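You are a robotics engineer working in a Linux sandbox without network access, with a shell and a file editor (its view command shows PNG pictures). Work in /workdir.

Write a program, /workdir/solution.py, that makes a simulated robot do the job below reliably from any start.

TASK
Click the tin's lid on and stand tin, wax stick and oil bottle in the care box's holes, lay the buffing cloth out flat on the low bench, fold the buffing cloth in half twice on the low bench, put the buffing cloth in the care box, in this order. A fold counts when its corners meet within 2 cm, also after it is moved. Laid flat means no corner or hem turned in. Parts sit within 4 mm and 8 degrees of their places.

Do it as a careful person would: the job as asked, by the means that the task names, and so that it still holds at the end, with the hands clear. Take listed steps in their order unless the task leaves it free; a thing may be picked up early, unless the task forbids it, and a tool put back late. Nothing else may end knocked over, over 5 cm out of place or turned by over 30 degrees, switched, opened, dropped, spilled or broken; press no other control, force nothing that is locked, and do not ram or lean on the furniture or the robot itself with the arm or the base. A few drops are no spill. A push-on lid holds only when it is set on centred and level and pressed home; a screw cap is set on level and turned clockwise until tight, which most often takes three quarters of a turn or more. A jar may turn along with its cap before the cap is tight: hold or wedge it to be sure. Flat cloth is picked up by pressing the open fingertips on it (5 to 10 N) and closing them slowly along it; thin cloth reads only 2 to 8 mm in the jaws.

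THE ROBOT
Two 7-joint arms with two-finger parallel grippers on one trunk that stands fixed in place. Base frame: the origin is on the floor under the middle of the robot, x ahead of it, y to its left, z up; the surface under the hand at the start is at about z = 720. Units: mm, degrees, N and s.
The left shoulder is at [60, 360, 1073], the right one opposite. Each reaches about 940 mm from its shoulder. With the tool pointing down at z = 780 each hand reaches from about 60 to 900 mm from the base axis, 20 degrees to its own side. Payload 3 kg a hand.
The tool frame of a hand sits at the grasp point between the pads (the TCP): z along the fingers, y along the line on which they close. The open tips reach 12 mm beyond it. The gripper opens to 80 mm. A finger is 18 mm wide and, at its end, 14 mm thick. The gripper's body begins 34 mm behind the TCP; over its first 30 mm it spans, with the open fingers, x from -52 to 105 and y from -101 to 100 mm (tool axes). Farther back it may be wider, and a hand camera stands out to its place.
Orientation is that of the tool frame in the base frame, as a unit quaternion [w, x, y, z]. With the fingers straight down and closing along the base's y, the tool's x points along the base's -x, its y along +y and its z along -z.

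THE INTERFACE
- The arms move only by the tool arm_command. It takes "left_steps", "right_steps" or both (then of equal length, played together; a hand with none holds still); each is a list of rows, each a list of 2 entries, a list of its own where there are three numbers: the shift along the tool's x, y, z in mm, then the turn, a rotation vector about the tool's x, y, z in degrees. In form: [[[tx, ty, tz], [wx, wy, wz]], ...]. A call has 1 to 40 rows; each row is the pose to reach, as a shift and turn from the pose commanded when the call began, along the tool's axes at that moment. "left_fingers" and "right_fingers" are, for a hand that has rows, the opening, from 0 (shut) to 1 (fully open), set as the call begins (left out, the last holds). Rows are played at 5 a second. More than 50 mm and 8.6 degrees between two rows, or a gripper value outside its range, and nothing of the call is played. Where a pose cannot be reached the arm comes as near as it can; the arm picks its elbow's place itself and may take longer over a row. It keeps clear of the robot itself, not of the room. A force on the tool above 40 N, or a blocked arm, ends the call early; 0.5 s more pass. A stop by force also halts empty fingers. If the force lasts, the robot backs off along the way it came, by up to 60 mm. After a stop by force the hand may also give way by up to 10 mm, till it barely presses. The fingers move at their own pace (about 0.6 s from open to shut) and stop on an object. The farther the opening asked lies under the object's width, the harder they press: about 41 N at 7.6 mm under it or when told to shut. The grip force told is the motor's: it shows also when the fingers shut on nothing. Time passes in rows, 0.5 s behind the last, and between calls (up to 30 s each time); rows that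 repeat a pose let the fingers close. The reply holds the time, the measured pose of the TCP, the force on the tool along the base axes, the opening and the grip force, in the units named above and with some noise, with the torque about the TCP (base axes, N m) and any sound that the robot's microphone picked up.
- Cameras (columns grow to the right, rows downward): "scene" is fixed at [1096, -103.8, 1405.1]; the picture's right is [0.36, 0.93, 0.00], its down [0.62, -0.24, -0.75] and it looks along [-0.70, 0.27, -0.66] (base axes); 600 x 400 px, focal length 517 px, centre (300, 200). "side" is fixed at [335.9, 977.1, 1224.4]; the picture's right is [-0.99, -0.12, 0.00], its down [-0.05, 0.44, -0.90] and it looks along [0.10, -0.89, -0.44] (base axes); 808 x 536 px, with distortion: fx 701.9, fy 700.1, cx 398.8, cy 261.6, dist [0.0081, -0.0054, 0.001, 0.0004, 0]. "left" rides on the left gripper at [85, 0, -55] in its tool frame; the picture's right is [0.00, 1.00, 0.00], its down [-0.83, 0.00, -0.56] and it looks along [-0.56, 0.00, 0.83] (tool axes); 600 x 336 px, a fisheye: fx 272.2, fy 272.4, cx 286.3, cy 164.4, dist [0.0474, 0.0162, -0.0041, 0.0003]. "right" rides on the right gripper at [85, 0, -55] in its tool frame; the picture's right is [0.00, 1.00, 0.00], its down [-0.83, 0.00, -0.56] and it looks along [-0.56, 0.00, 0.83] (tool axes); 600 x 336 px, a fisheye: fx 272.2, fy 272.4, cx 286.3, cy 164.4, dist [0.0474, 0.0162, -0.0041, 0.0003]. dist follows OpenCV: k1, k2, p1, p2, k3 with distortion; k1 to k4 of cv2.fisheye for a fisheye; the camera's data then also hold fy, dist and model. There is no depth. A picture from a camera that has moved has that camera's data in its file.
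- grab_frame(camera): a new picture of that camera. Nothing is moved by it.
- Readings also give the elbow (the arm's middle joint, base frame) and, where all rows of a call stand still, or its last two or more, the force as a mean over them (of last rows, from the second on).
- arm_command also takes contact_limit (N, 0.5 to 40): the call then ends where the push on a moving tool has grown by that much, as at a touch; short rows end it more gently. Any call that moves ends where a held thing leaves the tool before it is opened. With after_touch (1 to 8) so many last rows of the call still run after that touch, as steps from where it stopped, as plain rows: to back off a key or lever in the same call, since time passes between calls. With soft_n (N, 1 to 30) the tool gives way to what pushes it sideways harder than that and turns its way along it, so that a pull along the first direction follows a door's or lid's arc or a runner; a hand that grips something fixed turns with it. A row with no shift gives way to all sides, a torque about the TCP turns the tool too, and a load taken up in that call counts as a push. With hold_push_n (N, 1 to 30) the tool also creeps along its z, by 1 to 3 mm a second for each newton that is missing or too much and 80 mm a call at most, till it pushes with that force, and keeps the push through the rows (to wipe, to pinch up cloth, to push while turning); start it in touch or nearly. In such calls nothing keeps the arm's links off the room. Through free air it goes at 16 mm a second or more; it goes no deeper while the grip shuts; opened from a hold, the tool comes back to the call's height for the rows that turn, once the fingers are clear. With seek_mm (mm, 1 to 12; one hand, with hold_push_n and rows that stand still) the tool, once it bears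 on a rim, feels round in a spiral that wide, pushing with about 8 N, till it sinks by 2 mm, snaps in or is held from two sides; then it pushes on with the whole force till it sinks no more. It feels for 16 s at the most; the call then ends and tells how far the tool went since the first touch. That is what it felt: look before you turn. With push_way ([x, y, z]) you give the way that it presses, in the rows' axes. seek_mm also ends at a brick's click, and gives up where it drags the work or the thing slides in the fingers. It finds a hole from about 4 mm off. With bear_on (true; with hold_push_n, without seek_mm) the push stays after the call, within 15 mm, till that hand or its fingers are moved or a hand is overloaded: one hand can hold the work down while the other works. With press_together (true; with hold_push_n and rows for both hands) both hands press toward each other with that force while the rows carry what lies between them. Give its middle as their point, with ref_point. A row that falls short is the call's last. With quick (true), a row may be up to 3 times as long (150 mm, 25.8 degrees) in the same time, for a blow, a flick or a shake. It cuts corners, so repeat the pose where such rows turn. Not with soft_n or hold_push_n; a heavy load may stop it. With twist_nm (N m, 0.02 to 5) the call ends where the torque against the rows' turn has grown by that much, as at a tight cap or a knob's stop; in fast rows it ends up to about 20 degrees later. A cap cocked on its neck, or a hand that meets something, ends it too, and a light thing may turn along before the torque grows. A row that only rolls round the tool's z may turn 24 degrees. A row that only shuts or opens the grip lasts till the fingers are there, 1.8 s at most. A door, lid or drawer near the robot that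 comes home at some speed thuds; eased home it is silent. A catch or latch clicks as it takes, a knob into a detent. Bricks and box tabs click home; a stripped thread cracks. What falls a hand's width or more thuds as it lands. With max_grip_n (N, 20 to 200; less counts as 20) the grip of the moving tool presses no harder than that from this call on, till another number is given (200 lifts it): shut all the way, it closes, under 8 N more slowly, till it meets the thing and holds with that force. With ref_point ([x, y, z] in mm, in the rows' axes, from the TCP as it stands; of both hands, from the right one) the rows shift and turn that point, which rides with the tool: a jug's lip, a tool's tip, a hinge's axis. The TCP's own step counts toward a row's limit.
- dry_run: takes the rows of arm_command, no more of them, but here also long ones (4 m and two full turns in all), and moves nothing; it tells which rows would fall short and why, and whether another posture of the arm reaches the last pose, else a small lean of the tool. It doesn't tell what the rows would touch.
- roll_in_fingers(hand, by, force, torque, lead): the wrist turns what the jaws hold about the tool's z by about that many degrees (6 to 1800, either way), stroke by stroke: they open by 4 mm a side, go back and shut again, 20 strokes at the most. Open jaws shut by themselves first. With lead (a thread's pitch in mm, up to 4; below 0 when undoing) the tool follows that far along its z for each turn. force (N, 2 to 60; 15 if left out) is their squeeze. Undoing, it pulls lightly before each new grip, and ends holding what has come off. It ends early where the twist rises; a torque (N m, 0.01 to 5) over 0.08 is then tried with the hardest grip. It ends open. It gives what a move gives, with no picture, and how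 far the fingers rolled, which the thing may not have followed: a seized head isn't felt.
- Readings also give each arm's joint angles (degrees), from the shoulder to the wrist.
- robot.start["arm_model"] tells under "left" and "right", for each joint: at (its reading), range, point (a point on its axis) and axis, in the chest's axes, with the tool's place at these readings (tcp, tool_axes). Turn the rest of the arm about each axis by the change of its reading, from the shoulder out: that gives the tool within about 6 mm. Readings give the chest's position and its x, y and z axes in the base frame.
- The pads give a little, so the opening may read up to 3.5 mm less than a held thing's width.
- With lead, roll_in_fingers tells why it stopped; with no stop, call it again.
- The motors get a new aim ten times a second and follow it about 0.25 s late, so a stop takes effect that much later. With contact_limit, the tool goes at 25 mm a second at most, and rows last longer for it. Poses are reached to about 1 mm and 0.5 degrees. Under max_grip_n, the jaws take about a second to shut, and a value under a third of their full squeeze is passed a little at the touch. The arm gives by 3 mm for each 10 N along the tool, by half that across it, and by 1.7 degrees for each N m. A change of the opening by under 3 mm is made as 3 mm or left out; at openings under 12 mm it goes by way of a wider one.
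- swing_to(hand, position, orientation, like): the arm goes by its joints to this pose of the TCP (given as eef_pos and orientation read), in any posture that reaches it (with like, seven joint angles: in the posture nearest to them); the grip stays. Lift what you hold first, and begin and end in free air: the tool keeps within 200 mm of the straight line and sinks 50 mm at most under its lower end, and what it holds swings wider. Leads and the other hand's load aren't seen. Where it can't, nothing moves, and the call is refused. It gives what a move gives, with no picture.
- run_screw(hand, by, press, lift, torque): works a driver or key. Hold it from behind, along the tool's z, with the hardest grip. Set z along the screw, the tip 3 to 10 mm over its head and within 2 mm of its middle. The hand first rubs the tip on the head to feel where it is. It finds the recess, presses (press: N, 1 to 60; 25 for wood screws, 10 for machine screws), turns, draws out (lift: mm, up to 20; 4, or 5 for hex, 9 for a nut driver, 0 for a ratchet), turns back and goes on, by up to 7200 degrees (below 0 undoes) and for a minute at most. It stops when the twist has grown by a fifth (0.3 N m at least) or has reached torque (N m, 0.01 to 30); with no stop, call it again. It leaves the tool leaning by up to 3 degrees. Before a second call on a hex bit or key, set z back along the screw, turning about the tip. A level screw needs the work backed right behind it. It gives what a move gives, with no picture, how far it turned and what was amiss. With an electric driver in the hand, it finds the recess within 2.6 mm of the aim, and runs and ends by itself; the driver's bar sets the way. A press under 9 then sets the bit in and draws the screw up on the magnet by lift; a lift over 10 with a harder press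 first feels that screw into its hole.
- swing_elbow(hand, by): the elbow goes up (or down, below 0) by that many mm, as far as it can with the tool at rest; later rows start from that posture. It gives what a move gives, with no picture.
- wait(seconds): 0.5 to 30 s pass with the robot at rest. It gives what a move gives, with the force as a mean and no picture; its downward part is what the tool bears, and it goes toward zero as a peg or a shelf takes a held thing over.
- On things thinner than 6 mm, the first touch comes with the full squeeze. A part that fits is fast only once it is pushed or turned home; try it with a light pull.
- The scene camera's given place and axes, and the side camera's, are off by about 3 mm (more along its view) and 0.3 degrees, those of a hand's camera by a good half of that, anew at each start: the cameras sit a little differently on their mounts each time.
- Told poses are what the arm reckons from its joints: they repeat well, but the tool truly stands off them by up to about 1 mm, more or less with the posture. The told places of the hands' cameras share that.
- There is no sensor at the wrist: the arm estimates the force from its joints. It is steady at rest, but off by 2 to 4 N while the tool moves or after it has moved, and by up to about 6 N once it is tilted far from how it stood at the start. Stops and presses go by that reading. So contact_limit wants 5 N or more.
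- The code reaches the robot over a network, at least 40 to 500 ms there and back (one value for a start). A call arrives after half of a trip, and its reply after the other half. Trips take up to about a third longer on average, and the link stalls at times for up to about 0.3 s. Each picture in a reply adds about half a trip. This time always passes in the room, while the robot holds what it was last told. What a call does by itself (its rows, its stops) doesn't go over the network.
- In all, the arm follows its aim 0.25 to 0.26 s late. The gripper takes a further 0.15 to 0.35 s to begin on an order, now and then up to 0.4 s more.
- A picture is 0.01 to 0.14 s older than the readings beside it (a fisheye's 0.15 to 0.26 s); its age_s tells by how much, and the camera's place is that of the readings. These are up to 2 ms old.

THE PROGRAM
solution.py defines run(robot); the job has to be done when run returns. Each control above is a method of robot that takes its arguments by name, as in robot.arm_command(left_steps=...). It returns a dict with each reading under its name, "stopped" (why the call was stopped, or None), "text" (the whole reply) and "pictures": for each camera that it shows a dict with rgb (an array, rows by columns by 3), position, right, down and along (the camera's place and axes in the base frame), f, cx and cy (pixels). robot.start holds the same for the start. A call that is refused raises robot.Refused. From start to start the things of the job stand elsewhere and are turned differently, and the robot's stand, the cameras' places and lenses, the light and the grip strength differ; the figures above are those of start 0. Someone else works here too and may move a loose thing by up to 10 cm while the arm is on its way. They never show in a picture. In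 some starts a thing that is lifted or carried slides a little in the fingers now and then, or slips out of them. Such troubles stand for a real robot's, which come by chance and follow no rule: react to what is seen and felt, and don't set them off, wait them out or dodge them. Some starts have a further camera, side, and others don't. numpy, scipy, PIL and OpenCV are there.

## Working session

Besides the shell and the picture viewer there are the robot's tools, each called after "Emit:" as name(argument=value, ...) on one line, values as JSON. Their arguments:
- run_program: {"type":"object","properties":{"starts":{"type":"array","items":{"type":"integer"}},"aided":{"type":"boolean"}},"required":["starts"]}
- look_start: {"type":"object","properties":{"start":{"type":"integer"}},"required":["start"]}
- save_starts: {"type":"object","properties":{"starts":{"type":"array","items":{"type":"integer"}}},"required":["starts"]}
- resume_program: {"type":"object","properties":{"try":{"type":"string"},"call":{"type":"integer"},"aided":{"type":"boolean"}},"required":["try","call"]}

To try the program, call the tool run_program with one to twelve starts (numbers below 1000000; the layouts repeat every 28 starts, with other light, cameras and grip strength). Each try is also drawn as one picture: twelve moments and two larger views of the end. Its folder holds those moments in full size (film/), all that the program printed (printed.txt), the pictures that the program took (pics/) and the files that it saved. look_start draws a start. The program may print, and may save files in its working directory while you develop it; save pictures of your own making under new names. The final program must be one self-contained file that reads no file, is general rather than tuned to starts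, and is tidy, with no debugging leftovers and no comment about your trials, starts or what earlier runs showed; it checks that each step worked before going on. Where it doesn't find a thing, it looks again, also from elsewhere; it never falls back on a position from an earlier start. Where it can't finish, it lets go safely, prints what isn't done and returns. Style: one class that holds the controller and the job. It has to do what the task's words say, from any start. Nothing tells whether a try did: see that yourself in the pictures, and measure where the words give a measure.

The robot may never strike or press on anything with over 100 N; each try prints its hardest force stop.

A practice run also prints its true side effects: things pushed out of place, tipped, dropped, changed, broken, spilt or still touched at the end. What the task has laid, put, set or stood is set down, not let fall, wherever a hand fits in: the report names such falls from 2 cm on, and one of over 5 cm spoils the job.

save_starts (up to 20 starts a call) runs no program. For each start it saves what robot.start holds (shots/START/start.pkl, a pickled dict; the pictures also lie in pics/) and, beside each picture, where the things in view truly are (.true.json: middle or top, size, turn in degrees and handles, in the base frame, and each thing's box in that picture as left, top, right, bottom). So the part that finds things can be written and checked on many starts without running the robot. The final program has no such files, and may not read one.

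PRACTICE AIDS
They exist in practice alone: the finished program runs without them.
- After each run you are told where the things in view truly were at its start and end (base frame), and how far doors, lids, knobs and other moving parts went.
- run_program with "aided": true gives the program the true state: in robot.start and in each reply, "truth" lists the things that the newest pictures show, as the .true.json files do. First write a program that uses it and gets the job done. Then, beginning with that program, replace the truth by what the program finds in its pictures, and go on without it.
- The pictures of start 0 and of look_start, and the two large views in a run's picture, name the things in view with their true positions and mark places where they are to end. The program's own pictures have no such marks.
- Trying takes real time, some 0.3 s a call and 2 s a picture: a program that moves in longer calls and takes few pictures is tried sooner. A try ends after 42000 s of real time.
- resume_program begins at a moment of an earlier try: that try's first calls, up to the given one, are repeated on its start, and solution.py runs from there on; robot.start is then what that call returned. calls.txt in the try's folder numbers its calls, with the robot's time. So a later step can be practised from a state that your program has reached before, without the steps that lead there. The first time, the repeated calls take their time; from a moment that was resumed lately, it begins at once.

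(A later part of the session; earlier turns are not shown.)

```bash
cd /workdir; cat src/h_cloth.py
```

```text
    # ---------------------------------------------------------------- handling the cloth

    def free_edge(self):
        """The y from which on the cloth lies well clear of the board."""
        return max(self.in_box(x, 270, 0)[1] for x in (-135, 135)) + 22

    def see_cloth(self):
        """The outline of the cloth, from high above it."""
        self.unwind('left')
        pictures = []
        for x, y in ((70, 410), (0, 50), (230, 200), (150, 650)):
            pictures.append(self.overlook(self.bench + (x, y, 0), 470))
            try:
                middle = cloth_outline(pictures, self.bench + (130, 350, 0), 600, 3).mean(0)
                break
            except RuntimeError:
                self.park('right')
        else:
            raise RuntimeError('the cloth was not found')
        if middle[1] < self.bench[1] + 330:
            self.park('right')
        middle[2] = terrain(self.box, middle) + 2
        pictures.append(self.overlook(middle - (0, 85, 0), 470))
        return cloth_outline(pictures, middle, 420, 1, middle[2])

    def holds_cloth(self, hand):
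        return 0.7 < self.opening(hand) < 25

    @staticmethod
    def reaching(hand, point, side):
        """A hand at a point with its camera to one side, leaning no more than its reach asks.
        Low down it leans only so that both fingertips stay level."""
        toward = azimuth(point[:2] - SHOULDER[hand]) + (180 if extension(hand, (point, tool(side))) < 400 else 0)
        level = toward + wrap(side - toward, 180)
        toward = level + wrap(toward - level) * np.clip((point[2] - 765) / 60, 0, 1)
        for lean in range(0, 25 if point[2] < 765 else 80, 2):
            pose = point, tool(side, lean, toward)
            if (228 if point[2] < RIM else 255) < extension(hand, pose) < 703:
                break
        return pose

    def line(self, right, span, along=90):
        """Both hands with the cloth between them, the left one so far from the right toward an azimuth."""
        return {'right': self.reaching('right', right, along + 180),
                'left': self.reaching('left', right + span * heading(along), along)}

    def lifted(self, hands, by):
        return {hand: raised(self.aim[hand], by) for hand in hands}

    def press_on(self, poses, width):
        """Sets the fingertips on the cloth, and presses lightly."""
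        self.move({hand: raised(pose, 42) for hand, pose in poses.items()},
                  {hand: raised(pose, 2) for hand, pose in poses.items()}, step=30, fingers=dict.fromkeys(poses, width))
        self.stay(poses, 6, hold_push_n=8)

    def pinch(self, poses, width):
        """Presses the open fingertips on the cloth, shuts them and lifts them a little."""
        self.press_on(poses, width)
        if self.stay(poses, 2, 0, hold_push_n=8):
            self.stay(poses, 2, 0, hold_push_n=8)
        self.move(self.lifted(poses, 18), step=9, fingers=dict.fromkeys(poses, 0))
        log('    pinched', width, [self.opening(hand) for hand in poses])  #D

    def let_go(self, hands, width, press=False):
        """Opens the fingers and lifts them off. If they press meanwhile, they spread the pleat that they held."""
        if press:
            self.stay(hands, 4, hold_push_n=6)
        try:
            self.stay(hands, 2, width)
        except RuntimeError:
            self.move(self.lifted(hands, 8))
            self.stay(hands, 2, width)
        self.move(self.lifted(hands, 70), step=20)

    def hem_pose(self, hand, hem, along, inset, z):
        """A hand's pose so far along a hem and inside it. The hem is given by the way into the cloth across it,
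        the way along it, and one end or both: from that end, or from the middle."""
        inward, onward, ends = hem
        point = np.mean(ends, 0) + along * onward + inset * inward
        point[1] = max(point[1], self.free_edge() - 8)
        return self.reaching(hand, at(point, z), azimuth(-inward))

    def look_at_hems(self, hems):
        """Hovers over the hems, and corrects their ends."""
        self.move({hand: raised(self.hem_pose(hand, hem, 25 * (len(hem[2]) == 1), INSET + 6, BENCH), 108)
                   for hand, hem in hems.items()}, rest=2, fingers=dict.fromkeys(hems, 60))
        self.raise_elbows()
        for hand, (inward, onward, ends) in hems.items():
            picture = self.picture(hand)
            for k, end in enumerate(ends):
                seen = corner(cloth_outline([picture], end, 75, 1), azimuth((2 * k - 1) * onward - inward))
                off = np.linalg.norm(seen.point - end)
                if off > 45:
                    raise RuntimeError('the cloth is no longer in its place')
                if seen.clean or off > 20:
                    ends[k] = seen.point

    def take_hems(self, hems, along=PLEAT / 2 + 8):
        """Pinches hems, closing along them."""
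        for deeper in (0, 4, 8):
            self.look_at_hems(hems)
            self.pinch({hand: self.hem_pose(hand, hem, along, INSET + deeper, BENCH + 14)
                        for hand, hem in hems.items()}, PLEAT)
            hems = {hand: hem for hand, hem in hems.items() if not self.holds_cloth(hand)}
            if not hems:
                return
            self.let_go(hems, PLEAT)
        raise RuntimeError('the cloth cannot be pinched')

    @staticmethod
    def side_hems(corners):
        across = unit(corners[1] - corners[0] + (corners[2] - corners[3] if len(corners) > 2 else 0))
        onward = np.cross(across, UP)
        return {'right': (across, onward, list(corners[::3])), 'left': (-across, onward, list(corners[1:3]))}

    def take_sides(self, corners, *how):
        """Both hands pinch the cloth's sides: next to the near corners, or in the middle if all four are given.
        Tells how far apart they hold it, and toward which azimuth."""
        self.take_hems(self.side_hems(corners), *how)
        tips = {hand: position + 6 * axes[:, 2] for hand, (position, axes) in self.aim.items()}
        return np.linalg.norm(tips['left'] - tips['right']), azimuth(tips['left'] - tips['right'])

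    def lay(self, end, way, path, span, along=90, first=()):
        """Lets the hanging cloth down so that it trails flat behind the hands, which go toward an azimuth
        till the right one is at the given end."""
        legs = []
        for above, before in path:
            point = end + above * UP - before * heading(way)
            inward = heading(way) * np.sign((SHOULDER['right'] - point[:2]) @ heading(way)[:2])
            reach = np.interp(point[2], (760, 850, 950), (835, 885, 912))
            back = next((d for d in range(0, 400, 3)
                         if np.linalg.norm((point + d * inward)[:2] - SHOULDER['right']) < reach), 0)
            legs.append(self.line(point + back * inward, span, along))
        self.raise_elbows(['left'])
        self.move(*first, legs[0], step=35, rest=2)
        if not all(self.holds_cloth(hand) for hand in SHOULDER):
            raise RuntimeError('the cloth has slipped out')
        self.raise_elbows()
        self.move(*legs[1:], step=25)

    def farthest(self, reach):
        """The right hand's greatest x along the free edge."""
        return SHOULDER['right'][0] + np.sqrt(max(reach ** 2 - (self.free_edge() + INSET - SHOULDER['right'][1]) ** 2, 0))

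    def withdraw_right(self):
        position, axes = self.aim['right']
        apart = self.reaching('right', at(position - (0, 40, 0), max(position[2], 900)), azimuth(axes[:, 0]))
        away = at((430, min(self.bench[1] - 20, position[1])), 1020)
        left, turned = self.aim['left']
        aside = max(300 - np.linalg.norm((left - position)[:2]), 0) * unit(at(left - position, 0))
        lifted = {'right': self.reaching('right', at(position, max(position[2], 890)), azimuth(axes[:, 0])),
                  'left': self.reaching('left', at(left + aside, max(left[2], 890)), azimuth(turned[:, 0]))}
        self.move(lifted, {'right': apart}, {'right': (away, tool(260))})
        self.unwind('right')

    def trail_cloth(self, hand):
        """Lays the cloth down trailing from one hand, so that its lowest corner comes to lie far out."""
        other = 'left' if hand == 'right' else 'right'
        position = self.aim[hand][0]
        self.move({hand: self.reaching(hand, at(position, max(position[2], 980)), azimuth(self.aim[hand][1][:, 0])),
                   other: self.aim[other]}, fingers={other: 80})
        self.raise_elbows()
        if hand == 'right':
            self.move({'left': (at(SHOULDER['left'] + (400, 330), 1150), tool(120))})
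        else:
            self.withdraw_right()
        y = self.free_edge() + (40 if hand == 'right' else 170)
        near, far = self.near_end(400)[0], self.farthest(880) - 30
        self.move(*({hand: self.reaching(hand, at((x, y), z), 270 if hand == 'right' else 90)}
                    for x, z in ((far - 60, 1170), (far, 1080), (near + 60, 920), (near, BENCH + 40))), step=35)
        self.let_go([hand], 60)

    def drop_cloth(self):
        """After a step with the cloth has failed: lays down what is held of it, and frees the hands.
        Tells whether it was laid down trailing."""
        trailed = False
        try:
            self.stay(SHOULDER, 2)
            hand = next((hand for hand in ('right', 'left') if self.holds_cloth(hand)), None)
            if hand and max(position[2] for position, _ in self.aim.values()) > RIM + 20:
                self.trail_cloth(hand)
                trailed = True
            elif min(position[2] for position, _ in self.aim.values()) < RIM + 20:
                self.let_go(list(SHOULDER), 24)
            self.withdraw_right()
        except RuntimeError as error:
            log('ERROR (drop)', error)  #D
            self.free_hands()
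        return trailed

    def free_hands(self):
        """Lowers what is held, lets go and parks both arms, whatever has gone wrong."""
        for hand in SHOULDER:
            if self.holds_cloth(hand) and self.aim[hand][0][2] > RIM + 20:
                self.attempt(self.move, {hand: (at(self.aim[hand][0], RIM), self.aim[hand][1])}, contact_limit=8)
            self.attempt(self.stay, [hand], 2, 60)
        for hand in ('right', 'left') * 2:
            self.attempt(self.park, hand)

    # ---------------------------------------------------------------- laying the cloth flat

    def hang_up(self, outline, handle):
        """The left hand takes the cloth by its edge, as near to a point as it can, and holds it up."""
        poses = []
        if outline[:, 1].min() < self.bench[1] + 200:
            self.park('right')
        for end in sorted(outline[::12], key=lambda point: np.linalg.norm((point - handle)[:2])):
            near = outline[np.linalg.norm(outline - end, axis=1) < 25]
            inward = np.cross(at(np.linalg.svd(near[:, :2] - near[:, :2].mean(0))[2][0], 0), UP)
            if cv2.pointPolygonTest(outline[:, :2].astype(np.float32), (end + 10 * inward)[:2].tolist(), False) < 0:
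                inward = -inward
            point = at(end + 18 * inward, terrain(self.box, end + 18 * inward) + 15)
            x, y, _ = point - self.bench
            if x > -160 and y < 690 and 330 < np.linalg.norm(point[:2] - SHOULDER['left']) < 770:
                poses.append((point, tool(120 + wrap(azimuth(inward) - 120, 180))))
        pose = next(filter(None, (self.choose('left', None, poses[k:k + 4], 50, poses[k][0][2] - 15)
                                  for k in range(0, len(poses), 4))), None)
        if pose is None:
            raise RuntimeError('the left hand cannot get at the cloth')
        log('    handle', handle[:2].round(), 'taken', pose[0][:2].round())  #D
        self.move({'left': (at(pose[0], 900), pose[1])})
        self.pinch({'left': pose}, PLEAT)
        if not self.holds_cloth('left'):
            raise RuntimeError('the cloth was missed')
        top = at((480, 350), 1400)
        self.move({'left': raised(self.aim['left'], 150)},
                  {'left': (top, tool(90)), 'right': self.facing(at(top, 1080), 370)}, rest=2, fingers={'right': 80})
        self.raise_elbows(['left'])

    @staticmethod
    def facing(point, distance):
        """The pose from which the right camera looks level at a point, toward the left."""
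        axes = tool(275, 56, 95)
        return point - axes @ (distance * CAMERA_ALONG + CAMERA_AT), axes

    def catch_lowest_corner(self):
        """The right hand takes the lowest tip of the hanging cloth, which is a corner; tells how low it hung."""
        top, picture = self.aim['left'][0], self.picture('right')
        sight = lowest_sight(picture)
        tip = picture['position'] + sight * np.linalg.norm((top - picture['position'])[:2]) / np.linalg.norm(sight[:2])
        lift = np.clip(985 - tip[2], -120, 60)
        tip = tip + lift * UP
        self.move({'left': raised(self.aim['left'], lift), 'right': self.facing(tip, 250)}, rest=2)
        for _ in range(3):
            pictures = [self.look('right', self.facing(tip + (x, 0, 0), 250)) for x in (0, -90, 90)]
            origins, sights = np.array([p['position'] for p in pictures]), np.array([lowest_sight(p) for p in pictures])
            tip, miss = meeting(origins, sights)
            tip[2] = (origins + sights * np.einsum('ij,ij->i', tip - origins, sights)[:, None])[:, 2].min()
            log('    tip', tip.round(), 'miss %.1f' % miss, dev_tip(tip))  #D
            if np.linalg.norm((tip - top)[:2]) > 160 or tip[2] < 900:
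                break
            grip, axes = tip + 13 * UP + 3 * heading(90), tool(270, 90, 90)
            self.move({'right': (grip - 110 * heading(90), axes)}, {'right': (grip, axes)}, step=30)
            self.stay(['right'], 3, 0)
            if self.holds_cloth('right'):
                return np.linalg.norm(self.aim['left'][0] - grip)
            self.move({'right': (grip - 130 * heading(90), axes)}, fingers={'right': 80})
        raise RuntimeError('the lowest corner of the cloth was not caught')

    def near_end(self, hang):
        """Where the right hand ends when it lays cloth toward the robot: as far out as its reach allows."""
        x = np.clip(self.farthest(912) - hang - 45, self.bench[0] - 135, 480)
        return np.array([x, self.free_edge() + INSET, BENCH + 17])

    def take_next_corner(self, length):
        """Lays the cloth down between both hands, so that a second corner points outward, and takes that."""
        span = length - 15
        along = 90 - np.degrees(np.arccos(min(375 / span, 1)))
        self.lay(self.near_end(330) + 25 * UP, 180, taut(300, 370), span, along)
        self.let_go(['left'], 80)
        held = at(self.aim['right'][0], BENCH + 2)
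        middle = held + 200 * heading(along) + 200 * heading(along - 90)
        outline = cloth_outline([self.look('left', self.viewpoint(middle, 420, 90, 20))], middle, 300, 2)
        apex = corner(outline, along - 110)
        log('    apex', apex.point.round(), 'from held %.0f' % np.linalg.norm(held - apex.point), 'length %.0f' % length)  #D
< truncated lines 277-293 >
...f.farthest(835), self.bench[0] + 110, 695), y, BENCH + 37]), 0, SWEEP, span)
        self.let_go(list(SHOULDER), 60)

    def lay_inward(self):
        """Lets the cloth down toward the robot, so that it lies flat but for the held hem."""
        hang, span = CLOTH - PLEAT - 8, CLOTH - 2 * INSET + 2
        self.lay(self.near_end(hang), 180, taut(hang, hang + 45), span, first=[self.lifted(SHOULDER, 90)])
        self.let_go(list(SHOULDER), PLEAT, press=True)

    def smooth(self, corners):
        """Presses on the near corners and draws them out, which pulls the ridges out of the cloth."""
        hems = self.side_hems(corners[:2])
        self.look_at_hems(hems)
        poses = {hand: self.hem_pose(hand, hem, 14, 13, BENCH + 14) for hand, hem in hems.items()}
        point = poses['left'][0]
        if np.linalg.norm(point[:2] - SHOULDER['left']) < 490:
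            poses['left'] = point + UP, tool(90, 10, azimuth(SHOULDER['left'] - point[:2]))
        self.stay(SHOULDER, 2, 0)
        self.press_on(poses, 0)
        room = min(self.aim[hand][0][0] for hand in SHOULDER) - self.bench[0] + 180
        pull = np.clip(CLOTH + 8 - sides(corners)[1::2].min(), 0, max(room, 10))
        out = (CLOTH - np.linalg.norm(hems['left'][2][0] - hems['right'][2][0])) / 2 + 4
        log('    smooth pull %.0f out %.0f' % (pull, out))  #D
        self.move({hand: (self.aim[hand][0] - pull * onward - out * inward, self.aim[hand][1])
                   for hand, (inward, onward, _) in hems.items()}, step=6, rest=1, hold_push_n=6)
        self.move(self.lifted(SHOULDER, 15), step=15)
        self.let_go(list(SHOULDER), 30)

    def uncurl(self, tip):
        """Takes a corner that curls up by its faces, bends it back and lets it fall flat. Tells whether it was caught,
        which it is not if it curls under."""
        crease = at(tip.point - (max(tip.short, 10) + 3) * tip.out, BENCH)

        def pose(inside, high, pitch=0):
            return self.leading(crease - inside * tip.out + high * UP, tip.out, pitch, wrist_middle('left', crease))
        self.move(pose(0, 50), pose(0, 4), step=20, rest=1, fingers={'left': np.clip(2 * tip.short + 24, 44, 80)})
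        self.stay(['left'], 3, 0)
        caught = self.holds_cloth('left')
        log('    uncurl', self.opening('left'))  #D
        if caught:
            self.move(pose(20, 50), pose(110, 60, 30), pose(110, 60, 30), pose(35, 60), pose(14, 40), step=18, rest=1)
        self.let_go(['left'], 70 if caught else 30)
        return caught

    def tidy_corner(self, point, toward):
        """Looks at a corner from close above, and uncurls it if it ends short. Gives it, if its hems are straight."""
        for again in (True, True, False):
            picture = self.overlook(point - 10 * heading(toward), 260, 45 if point[0] > 600 else 90)
            tip = hems_meeting(cloth_outline([picture], point, 150, 1), toward)
            log('    tidy', point[:2].round(), tip and 'short %.1f' % tip.short, tip and dev_corner(tip))  #D
            if not (again and tip and SHARP < tip.short < 30 and self.uncurl(tip)):
                return tip

    def begin_anew(self, outline, done, trailed):
        """Hangs the cloth up, finds two neighbouring corners and lays it out by them."""
        corners, stray = quad(outline)
        right, left = corner(outline, 225), corner(outline, 135)
        if area(outline) < 0.35 * CLOTH ** 2 and sides(corners).min() > 140 and stray < 22:
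            handle = corners[2] + 110 * unit(corners[3] - corners[2])
        elif trailed:
            handle = corner(outline, 0).point - (100, 0, 0)
        elif done:
            near = 140 * unit(left.point - right.point)
            handle = left.point - near if left.clean else right.point + near
        else:
            handle = outline.mean(0)
        self.hang_up(outline, handle)
        self.take_next_corner(self.catch_lowest_corner())
        self.lay_outward()

    def lay_again(self, outline, done):
        """Takes the cloth by its near corners, if they show, and lays it inward if they are the cloth's own, else outward.
        Either turns up corners that were curled under. Gives the way, or None."""
        ends = [corner(outline, 225), corner(outline, 135)]
        near = ends[1].point - ends[0].point
        outs = next((k for k, step in enumerate(done[::-1]) if step != 'out'), len(done))
        if not (area(outline) > CLOTH ** 2 / 2 and abs(azimuth(near) - 90) < 25 and 235 < np.linalg.norm(near) < 375):
            return None
        short = [0, 0]
        for k, end in enumerate(ends):
            if not end.clean:
                tip = np.linalg.norm(near) > 300 and self.tidy_corner(end.point, azimuth(near) + 135 - 90 * k)
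                short[k] = tip.short if tip else np.inf
                ends[k] = tip if short[k] < 20 else end
        points = [end.point for end in ends]
        if outs and max(short) < (8 if outs == 1 else 20) and 334 < np.linalg.norm(points[1] - points[0]) < 366:
            self.take_sides(points)
            self.lay_inward()
            return 'in'
        if outs < 3 and done.count('in') < 6:
            self.take_sides(points, 44 if 8 < max(short) < 20 else 28)
            self.lay_outward()
            return 'out'
        return None

    def flatten(self, trailed):
        """Lays the cloth flat, and gives its corners. Each round improves on the last, or begins anew."""
        done = []
        while self.reading['clock'] < PATIENCE:
            outline = self.see_cloth()
            corners, stray = quad(outline)
            shortest, last = sides(corners).min(), ''.join(done[-1:])
            log('  sheet area %.2f' % (area(outline) / CLOTH ** 2), sides(corners).round(), 'stray %.0f' % stray, done[-1:], dev_cloth())  #D
            if last == 'sharp' and shortest > 338 and stray < 9:
                return corners
            DEV.enough()  #D
            try:
                if last in ('', 'in') and 290 < shortest < 344 and stray < 30:
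                    self.smooth(corners)
                    step = 'smooth'
                elif last in ('', 'in', 'smooth') and shortest > 315 and stray < 30:
                    tips = [self.tidy_corner(point, azimuth(point - corners.mean(0))) for point in corners]
                    step = 'sharp' if all(tip and tip.short < SHARP + 1 + done.count('in') for tip in tips) else 'blunt'
                else:
                    step = self.lay_again(outline, done)
                if step is None:
                    before, done = done, []
                    self.begin_anew(outline, before, trailed)
                done.append(step or 'out')
                if step not in ('sharp', 'blunt'):
                    self.withdraw_right()
            except RuntimeError as error:
                log('ERROR', error)  #D
                trailed = self.drop_cloth()
                done = [] if trailed else done + done[-1:]
            else:
                trailed = False
        raise RuntimeError('the cloth does not come to lie flat')

    # ---------------------------------------------------------------- folding the cloth and putting it in

    def tip_over(self, way):
        """Opens the fingers on the standing crease, and sweeps it over toward an azimuth."""
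        self.stay(SHOULDER, 2, 24)
        self.move(*({hand: (position + far * heading(way) + high * UP, axes) for hand, (position, axes) in self.aim.items()}
                    for far, high in ((10, 10), (32, 12))), step=8)
        self.move(self.lifted(SHOULDER, 60), step=20)

    def see_folded(self, middle, length):
        """The corners of the folded cloth, which has to be of the given length and half its own width."""
        picture = self.overlook(middle - (0, 30, 0), 240 + length / 2)
        corners, stray = quad(cloth_outline([picture], middle, 320, 1, middle[2]))
        log('  == folded', length, sides(corners).round(), 'stray %.0f' % stray, dev_cloth() if length > 200 else dev_rel())  #D
        if abs(sides(corners) - (CLOTH / 2, length) * 2).max() > 28 or stray > 25:
            raise RuntimeError('the cloth is not folded evenly')
        return corners

    def see_quartered(self, middle, own):
        """The corners of the cloth folded in four; at one of them its own corners have to meet."""
        corners = self.see_folded(middle, CLOTH / 2)
        outline = cloth_outline([self.overlook(corners[own], 200)], corners[own], 70, 0.5, middle[2])
        spread = corner_spread(outline, azimuth(corners[own] - corners[own - 2]))
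        log('  == spread %.1f' % spread)  #D
        if spread > DEV.spread:
            raise RuntimeError('the corners of the cloth do not meet')
        return corners

    def fold_once(self, corners):
        """Lifts the flat cloth by its middle line, and lays it down doubled, lengthwise away from the robot.
        The lower ply is left a little wider, so that a finger meets it first."""
        span, along = CLOTH - 2 * INSET + 2, self.take_sides(corners, DEV.bias)[1]
        middle = (self.aim['left'][0] + self.aim['right'][0]) / 2
        first = [self.line(at(middle - span / 2 * heading(a), z), span, a)
                 for a, z in ((along, 830), (along, 935), (60, 935), (30, 935))]
        end = np.array([360, self.free_edge() + 26, BENCH + 21])
        self.lay(end, 270, taut(155, 200), span, 0, first)
        self.tip_over(270)
        self.withdraw_right()
        return self.see_folded(at(end + (span / 2, 68, 0), BENCH + 3), CLOTH)

    @staticmethod
    def leading(tips, way, pitch, side=135):
        """The left hand with its fingertips at a point, closing along a way and leaning toward it;
        its camera points as nearly as that allows toward a side."""
        axes = tool(side + wrap(azimuth(way) + 90 - side, 180), pitch, azimuth(-way))
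        return {'left': (tips - 12 * axes[:, 2], axes)}

    def take_edge(self, end, inward, hold, plies):
        """The left hand takes the folded cloth by an edge, so far from the end that lies on its camera's side: one finger
        stands on the cloth, the other beside it turns all plies up. If one stays behind, it lays the others back.
        Gives the place."""
        along = -self.leading(end, inward, 0)['left'][1][:, 0]
        for width, beside, roll in DEV.pinches[plies]:
            self.move(self.leading(at(end + 65 * along + 8 * inward, BENCH + 135), inward, 0), rest=2, fingers={'left': 70})
            self.raise_elbows(['left'])
            outline = cloth_outline([self.picture('left')], end + 60 * along, 120, 1, BENCH + 1.5 * plies)
            end, expected = corner(outline, azimuth(-inward - along)).point, end
            onward, inside = ((outline - end) @ np.array([along, inward]).T).T
            edge = inside[(abs(onward - hold) < 14) & (inside < 25)]
            if np.linalg.norm(end - expected) > 45 or len(edge) == 0:
                raise RuntimeError('the cloth is no longer in its place')
            edge = at(end + hold * along + edge.min() * inward, BENCH + 2 * plies)
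            point = edge + (width / 2 - beside) * inward
            log('    end', end.round(), 'edge', edge.round(), (width, beside, roll), dev_abs())  #D
            self.pinch(self.leading(point, inward, -roll), width)
            lifted = self.leading(point + 20 * inward + 28 * UP, inward, 0)
            self.move(lifted, self.leading(point + 65 * inward + 65 * UP, inward, 28 * (plies == 2)), step=20, rest=2)
            picture = self.picture('left')
            behind = np.array([edge + 11 * inward + aside * along for aside in range(-30, 31, 3)])
            left_behind = sample(evidence(picture, 'cloth'), project(picture, behind[None])).mean()
            log('  == grip', plies, self.opening('left'), 'left behind %.2f' % left_behind, dev_rel())  #D
            if self.holds_cloth('left') and left_behind < 0:
                return point
            self.move(lifted, self.leading(point + 4 * UP, inward, 0), step=15)
            self.let_go(['left'], 60)
        raise RuntimeError('the cloth cannot be taken by all its plies')

    def lay_edge(self, end, way, path):
        """The left hand lets the held edge down along a path, and lets go."""
        self.move(*(self.leading(end + above * UP - before * way, way, 0) for above, before in path), step=20, rest=1)
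        if not self.holds_cloth('left'):
            raise RuntimeError('the cloth has slipped out')
        self.picture('left'); log('  == over', dev_rel())  #D
        self.let_go(['left'], 36)

    def fold_again(self, corners):
        """Carries the near end of the halved cloth over, and lays it on the far one."""
        way = unit(corners[2] - corners[1] + corners[3] - corners[0])
        far = corner(cloth_outline([self.overlook(corners[2], 200)], corners[2], 90, 0.5), azimuth(way) + 45).point
        log('    far', far.round(), corners[2].round(), dev_abs())  #D
        start = self.take_edge(corners[1], way, HOLD, 2)
        self.move(self.leading(start + 160 * way + 155 * UP, way, 6), step=20)
        end = at(far - 9 * way + (HOLD - 3) * np.cross(way, UP), BENCH + 14)
        self.lay_edge(end, way, OVER)
        return self.see_quartered(at(end - 78 * way, BENCH + 4), 2)

    def put_in_box(self, corners):
        """Takes the folded cloth by its open side, and draws it in over the near wall of the box, which keeps it flat."""
        self.swing('right', (at(SHOULDER['right'] + (300, -330), 1100), tool(180)))
        self.unwind('left')
        inward = unit(corners[0] - corners[1] + corners[3] - corners[2])
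        self.move({'left': (at(corners[1], 900), tool(180))})
        start = self.take_edge(corners[1], inward, sides(corners)[1] - DEV.hold, 4) + 130 * inward
        way, end = self.box.axes[:, 0], self.in_box(64, -40 + DEV.hold - 87, FLOOR + 14)
        self.move(self.leading(start + 170 * UP, inward, 0), self.leading(at(start, 1050), inward, 0),
                  self.leading(at(end - DOWN[0][1] * way, 1050), way, 0), step=35, rest=2)
        self.raise_elbows(['left'])
        self.picture('left'); log('  == hanging', dev_rel())  #D
        self.lay_edge(end, way, DOWN)
        return self.see_quartered(self.in_box(0, -40, FLOOR + 4), 3)

    def pack_cloth(self):
        """Lays the cloth flat, folds it twice and puts it in; begins anew if one of these did not come out right."""
        trailed = False
        DEV.cloth = 1  #D
        while True:
            try:
                corners = self.flatten(trailed)
                log('  == flat'); DEV.vary()  #D
                corners = self.fold_again(self.fold_once(corners))
                self.find_box()
                return self.put_in_box(corners)
            except RuntimeError as error:
                log('ERROR', error)  #D
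                DEV.enough()  #D
                trailed = self.drop_cloth()
                if self.reading['clock'] > PATIENCE:
                    raise
```

```bash
cd /workdir; sed -n 270,296p src/h_cloth.py; cat src/a_head.py src/i_job.py src/z_dev.py
```

```text
        self.lay(self.near_end(330) + 25 * UP, 180, taut(300, 370), span, along)
        self.let_go(['left'], 80)
        held = at(self.aim['right'][0], BENCH + 2)
        middle = held + 200 * heading(along) + 200 * heading(along - 90)
        outline = cloth_outline([self.look('left', self.viewpoint(middle, 420, 90, 20))], middle, 300, 2)
        apex = corner(outline, along - 110)
        log('    apex', apex.point.round(), 'from held %.0f' % np.linalg.norm(held - apex.point), 'length %.0f' % length)  #D
        if not (190 if apex.clean else 220) < np.linalg.norm(held - apex.point) < 390:
            raise RuntimeError('no neighbouring corner came out')
        hem = unit(held - apex.point)
        self.take_hems({'left': (hem, np.cross(hem, UP), [apex.point])})

    def lay_outward(self):
        """Stretches the held hem and lets the cloth down away from the robot, so that its free corners lie near.
        The far part is left folded back widely, because a wide flap falls open again and a narrow one does not."""
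        y = self.free_edge() + INSET + 6
        span = np.clip(np.linalg.norm(self.aim['left'][0] - self.aim['right'][0]) - 15, 240, 285)
        self.move(self.lifted(SHOULDER, 50), self.line(at((460, y), 850), span), step=35)
        self.raise_elbows(['left'])
        self.move(self.line(at((460, y), BENCH + 362), span), step=35, rest=1)
        self.move({'left': (self.aim['left'][0] + (0, 340 - span, 0), self.aim['left'][1])}, step=5, contact_limit=5)
        span = self.aim['left'][0][1] - self.aim['right'][0][1] - 10
        log('    span %.0f' % span)  #D
        self.lay(np.array([np.clip(self.farthest(835), self.bench[0] + 110, 695), y, BENCH + 37]), 0, SWEEP, span)
        self.let_go(list(SHOULDER), 60)

    def lay_inward(self):
"""Packs a wood care box: lid on the tin; tin, wax stick and oil bottle into their holes;
the buffing cloth laid flat, folded twice and put in. Units: mm, degrees, N; base frame."""
from functools import lru_cache
from types import SimpleNamespace

import cv2
import numpy as np
from scipy.optimize import minimize
from scipy.spatial.transform import Rotation

UP = np.array([0.0, 0.0, 1.0])
SHOULDER = {'left': np.array([60.0, 360.0]), 'right': np.array([60.0, -360.0])}
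CAMERA_AT = np.array([85.0, 0.0, -55.0])
CAMERA_ALONG = np.array([-0.5616, 0.0, 0.8275])

# Heights of the bench, the board and the parts of the box.
BENCH, BOARD, FLOOR, INSERT, RIM = 720.0, 737.0, 743.0, 761.0, 777.0

# Holes in the box's own frame: x, y and half the width.
HOLES = {'tin': (-65.5, 116.0, 27.8), 'stick': (9.8, 116.0, 11.3), 'bottle': (72.0, 116.0, 19.4)}

# Outlines from the middle of the foot to the middle of the top: radius, height and colour up to there.
PROFILES = {
    'lid': [(27.5, 0, 'green'), (27.5, 11, 'green'), (0, 12, 'green')],
    'bottle': [(18, 0, 'glass'), (18, 18, 'glass'), (18, 53, 'grey'), (18, 65, 'glass'), (15, 72, 'glass'),
               (9.5, 77, 'glass'), (9.5, 92, 'cap'), (0, 92, 'cap')],
    'open tin': [(26, 0, 'mirror'), (26, 3, 'grey'), (26, 22, 'green'), (26, 34, 'grey'), (24, 34, 'grey'),
                 (0, 34, 'polish')],
    'tin': [(26, 0, 'mirror'), (26, 3, 'grey'), (26, 22, 'green'), (26, 26, 'grey'), (27.5, 26, 'green'),
            (27.5, 37, 'green'), (0, 38, 'green')],
    'stick': [(10, 0, 'wax'), (10, 23, 'wax'), (10, 50, 'grey'), (10, 57, 'wax'), (7.5, 62, 'wax'), (0, 62, 'wax')],
}
TELLTALES = {'lid': ('green',), 'bottle': ('glass',), 'open tin': ('polish', 'green'), 'tin': ('green',),
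             'stick': ('wax',)}

# How high over a thing's foot the grasp point goes.
GRIP_HEIGHT = {'lid': 15, 'bottle': 65, 'open tin': 26, 'tin': 41, 'stick': 54}

# Side of the square cloth, how far inside a hem the middle of a pinching finger goes, and how much a pinch gathers.
CLOTH, INSET, PLEAT = 350.0, 14.0, 40.0

# A corner of the cloth is sharp if it ends no farther than this from where its hems meet.
SHARP = 5.5

# How far from its open side the folded cloth is held, and the ways down for its end: over the other end, and into the box.
HOLD = 88.0
OVER = [(145, 140), (56, 52), (0, 0)]
DOWN = [(190, 215), (140, 215), (122, 140), (88, 98), (55, 60), (22, 25), (0, 0)]

# The way down for the open cloth, level at first so that its hem trails from the first touch.
SWEEP = [(291, 290), (250, 190), (200, 115), (150, 62), (100, 28), (50, 8), (0, 0)]

# After so many seconds the cloth is not begun anew.
PATIENCE = 4200

    # ---------------------------------------------------------------- the job

    def take_stock(self):
        """Looks where the box stands, and if that is news, where the things are."""
        names = [name for name in (['tin'] if self.lid_on else ['lid', 'open tin']) + ['stick', 'bottle']
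                 if not (self.load and self.load.name == name)]
        if self.find_box():
            self.survey([name for name in names if not (name in self.things and self.in_hole(name, self.things[name]))])
        for name in names:
            if name not in self.things:
                self.attempt(self.find, name)

    def recover(self):
        """After a step with the small things has failed: sets down what is still held, and frees the hands."""
        self.stay(SHOULDER, 3)
        if self.load and self.opening(self.load.hand) < 8:
            self.load = None
        for hand in SHOULDER:
            if not (self.load and self.load.hand == hand) and self.opening(hand) < 70:
                self.attempt(self.stay, [hand], 3, self.opening(hand) + 10)
            self.move({hand: raised(self.aim[hand], max(900 - self.aim[hand][0][2], 0))})
        if self.load and (self.load.hand == 'right' or self.load.name == 'lid'):
            self.put_aside()
        self.take_stock()
        if self.load:
            self.put_aside()

    def persist(self, step, *arguments, tries=5):
        for _ in range(tries - 1):
            try:
                return step(*arguments)
            except RuntimeError as error:
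                log('ERROR', error)  #D
                self.attempt(self.recover)
        return step(*arguments)

    def do(self):
        """Does the steps in their order, and tells what is left undone."""
        steps = [('finding the care box', self.persist, self.take_stock),
                 ('clicking the lid on the tin', self.persist, self.close_tin),
                 *((f'standing the {name} in its hole', self.persist, self.stow, name) for name in HOLES),
                 ('laying the cloth flat, folding it twice and putting it in the box', self.pack_cloth)]
        for k, (_, step, *arguments) in enumerate(steps):
            try:
                step(*arguments)
            except RuntimeError as error:
                print(f'Stopped, because {error}. Not done:', '; '.join(name for name, *_ in steps[k:]))
                if self.load:
                    self.attempt(self.put_aside)
                break
        self.free_hands()


import pickle, time, traceback
DEV = SimpleNamespace(n=0, truth=None, t=time.time(), pinches={2: [(32, 4, 5), (40, 4, 4), (36, 2, 3)], 4: [(48, 4, 3), (56, 1, 3), (40, 4, 5), (62, -8, 1)]}, bias=-6.5, hold=84, spread=99, enough=lambda: 0, vary=lambda: 0)
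TRUE = {'open tin': 'polish tin', 'tin': 'polish tin', 'lid': 'polish lid', 'stick': 'wax stick', 'bottle': 'oil bottle', 'cloth': 'buffing cloth', 'box': 'care box'}
def log(*a):
    with open('log.txt', 'a') as f: print(*a, file=f)
def true(name):
    for t in DEV.truth or []:
        if t['name'] == TRUE[name] and 'centre' in t: return t
def dev_call(job, paths, first, options):
    DEV.n += 1; r = job.reading; DEV.truth = r.get('truth')
    known = ('eef_pos', 'orientation', 'force', 'torque', 'opening', 'angles', 'elbow', 'chest', 'clock', 'text', 'pictures', 'truth', 'stopped', 'joints allow', 'stops so far')
    extra = {k: v for k, v in r.items() if not any(w in k for w in known)}
    for h, p in paths.items():
        pm, rm = job.pose(h); g = p[first:first + 40][-1]
        log(f'  #{DEV.n} {h[0]} t={r["clock"]} rt={time.time()-DEV.t:.0f} n={len(p)} {",".join(k[:6] for k in options)} at {pm.round()} err {(pm-g[0]).round(1)} {angle_between(rm, g[1]):.1f} F {np.round(r[h+"_contact_force"])} op {r[h+"_opening"]} J {np.round(r[h+"_joint angles"]).astype(int).tolist()} {r["stopped"] or ""} {extra or ""}')
def dev_dry(job, hand, poses, reply):
    DEV.n += 1
    bad = [v for k, v in reply.items() if 'fall short' in k]
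    if bad: log(f'  #{DEV.n} dry {hand} {poses[-1][0].round()} side {twist(hand, *poses[-1])[1]:.0f} FAIL', str(bad)[:140])
def dev_picture(job, hand, picture, reply):
    DEV.n += 1; DEV.truth = reply.get('truth')
    import inspect
    note = [f.function for f in inspect.stack()[2:5] if f.function not in ('look', '<listcomp>')][0]
    log(f'  #{DEV.n} picture {hand} {note}', ' '.join(f"{k[0]}{np.array(true(k)['centre']).astype(int).tolist()}/{true(k)['tilt']}" for k in ('tin', 'lid', 'stick', 'bottle') if true(k)) if not getattr(DEV, 'cloth', 0) else '')
    if getattr(DEV, 'cloth', 0) and true('cloth'): t = true('cloth'); log('     cloth', np.array(t['own_corners']).astype(int).tolist(), 'top', t['top_z'], 'open', t['lies_open'])
    pickle.dump({'pic': picture, 'truth': DEV.truth, 'white': job.white[hand], 'load': job.load and dict(vars(job.load)), 'last': {k: v for k, v in job.reading.items() if k not in ('pictures', 'text', 'arm_model')}}, open(f'p{DEV.n:03d}_{note}.pkl', 'wb'))
def dev_thing(job, name, pose, note):
    t = true(name)
    if pose is None: return log('   ', note, name, 'None')
    log('   ', note, name, pose.middle.round(1), 'tilt %.0f az %.0f match %.2f' % (tilt(pose), azimuth(pose.axes[:, 2 if tilt(pose) > 1 else 0]), pose.match), t and f"err {(pose.middle - t['centre']).round(1)} true tilt {t['tilt']}")
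def dev_cloth():
    t = true('cloth')
    if not t: return ''
    K = np.array(t['own_corners'], float)
    return 'TRUE open %.2f top %.0f sides %s diag %s z %s' % (t['lies_open'], t['top_z'], sides(K).round().astype(int).tolist(), np.linalg.norm(K[:2] - K[2:], axis=1).round().astype(int).tolist(), (K[:, 2] - 720).astype(int).tolist())
def dev_rel():
    t = true('cloth')
    if not t: return 'unseen'
    K = np.array(t['own_corners'], float); o = np.argsort(K[:, 2], kind='stable')
    return 'TRUE spread %.0f / %.0f' % tuple(max(np.linalg.norm((a - b)[:n]) for a in K for b in K) for n in (2, 3)) + ' %s top %d' % ((K - (*K[0, :2], 720)).round().astype(int).tolist(), t['top_z'])
def dev_tip(tip):
    t = true('cloth')
    if not t: return ''
    K = np.array(t['own_corners'], float); d = K - tip
    return 'true %s z %s' % (d[np.argmin(np.linalg.norm(d, axis=1))].round().astype(int).tolist(), np.sort(d[:, 2]).astype(int).tolist())
def dev_abs():
    t = true('cloth')
    return np.array(t['own_corners']).astype(int).tolist() if t else ''
def dev_corner(tip):
    t = true('cloth')
    if not t: return ''
    K = np.array(t['own_corners'], float); k = np.argmin(np.linalg.norm(K - tip.point, axis=1))
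    return 'TRUE K%d short %.0f z %.0f' % (k, (tip.point - K[k]) @ tip.out, K[k, 2] - 720)
```

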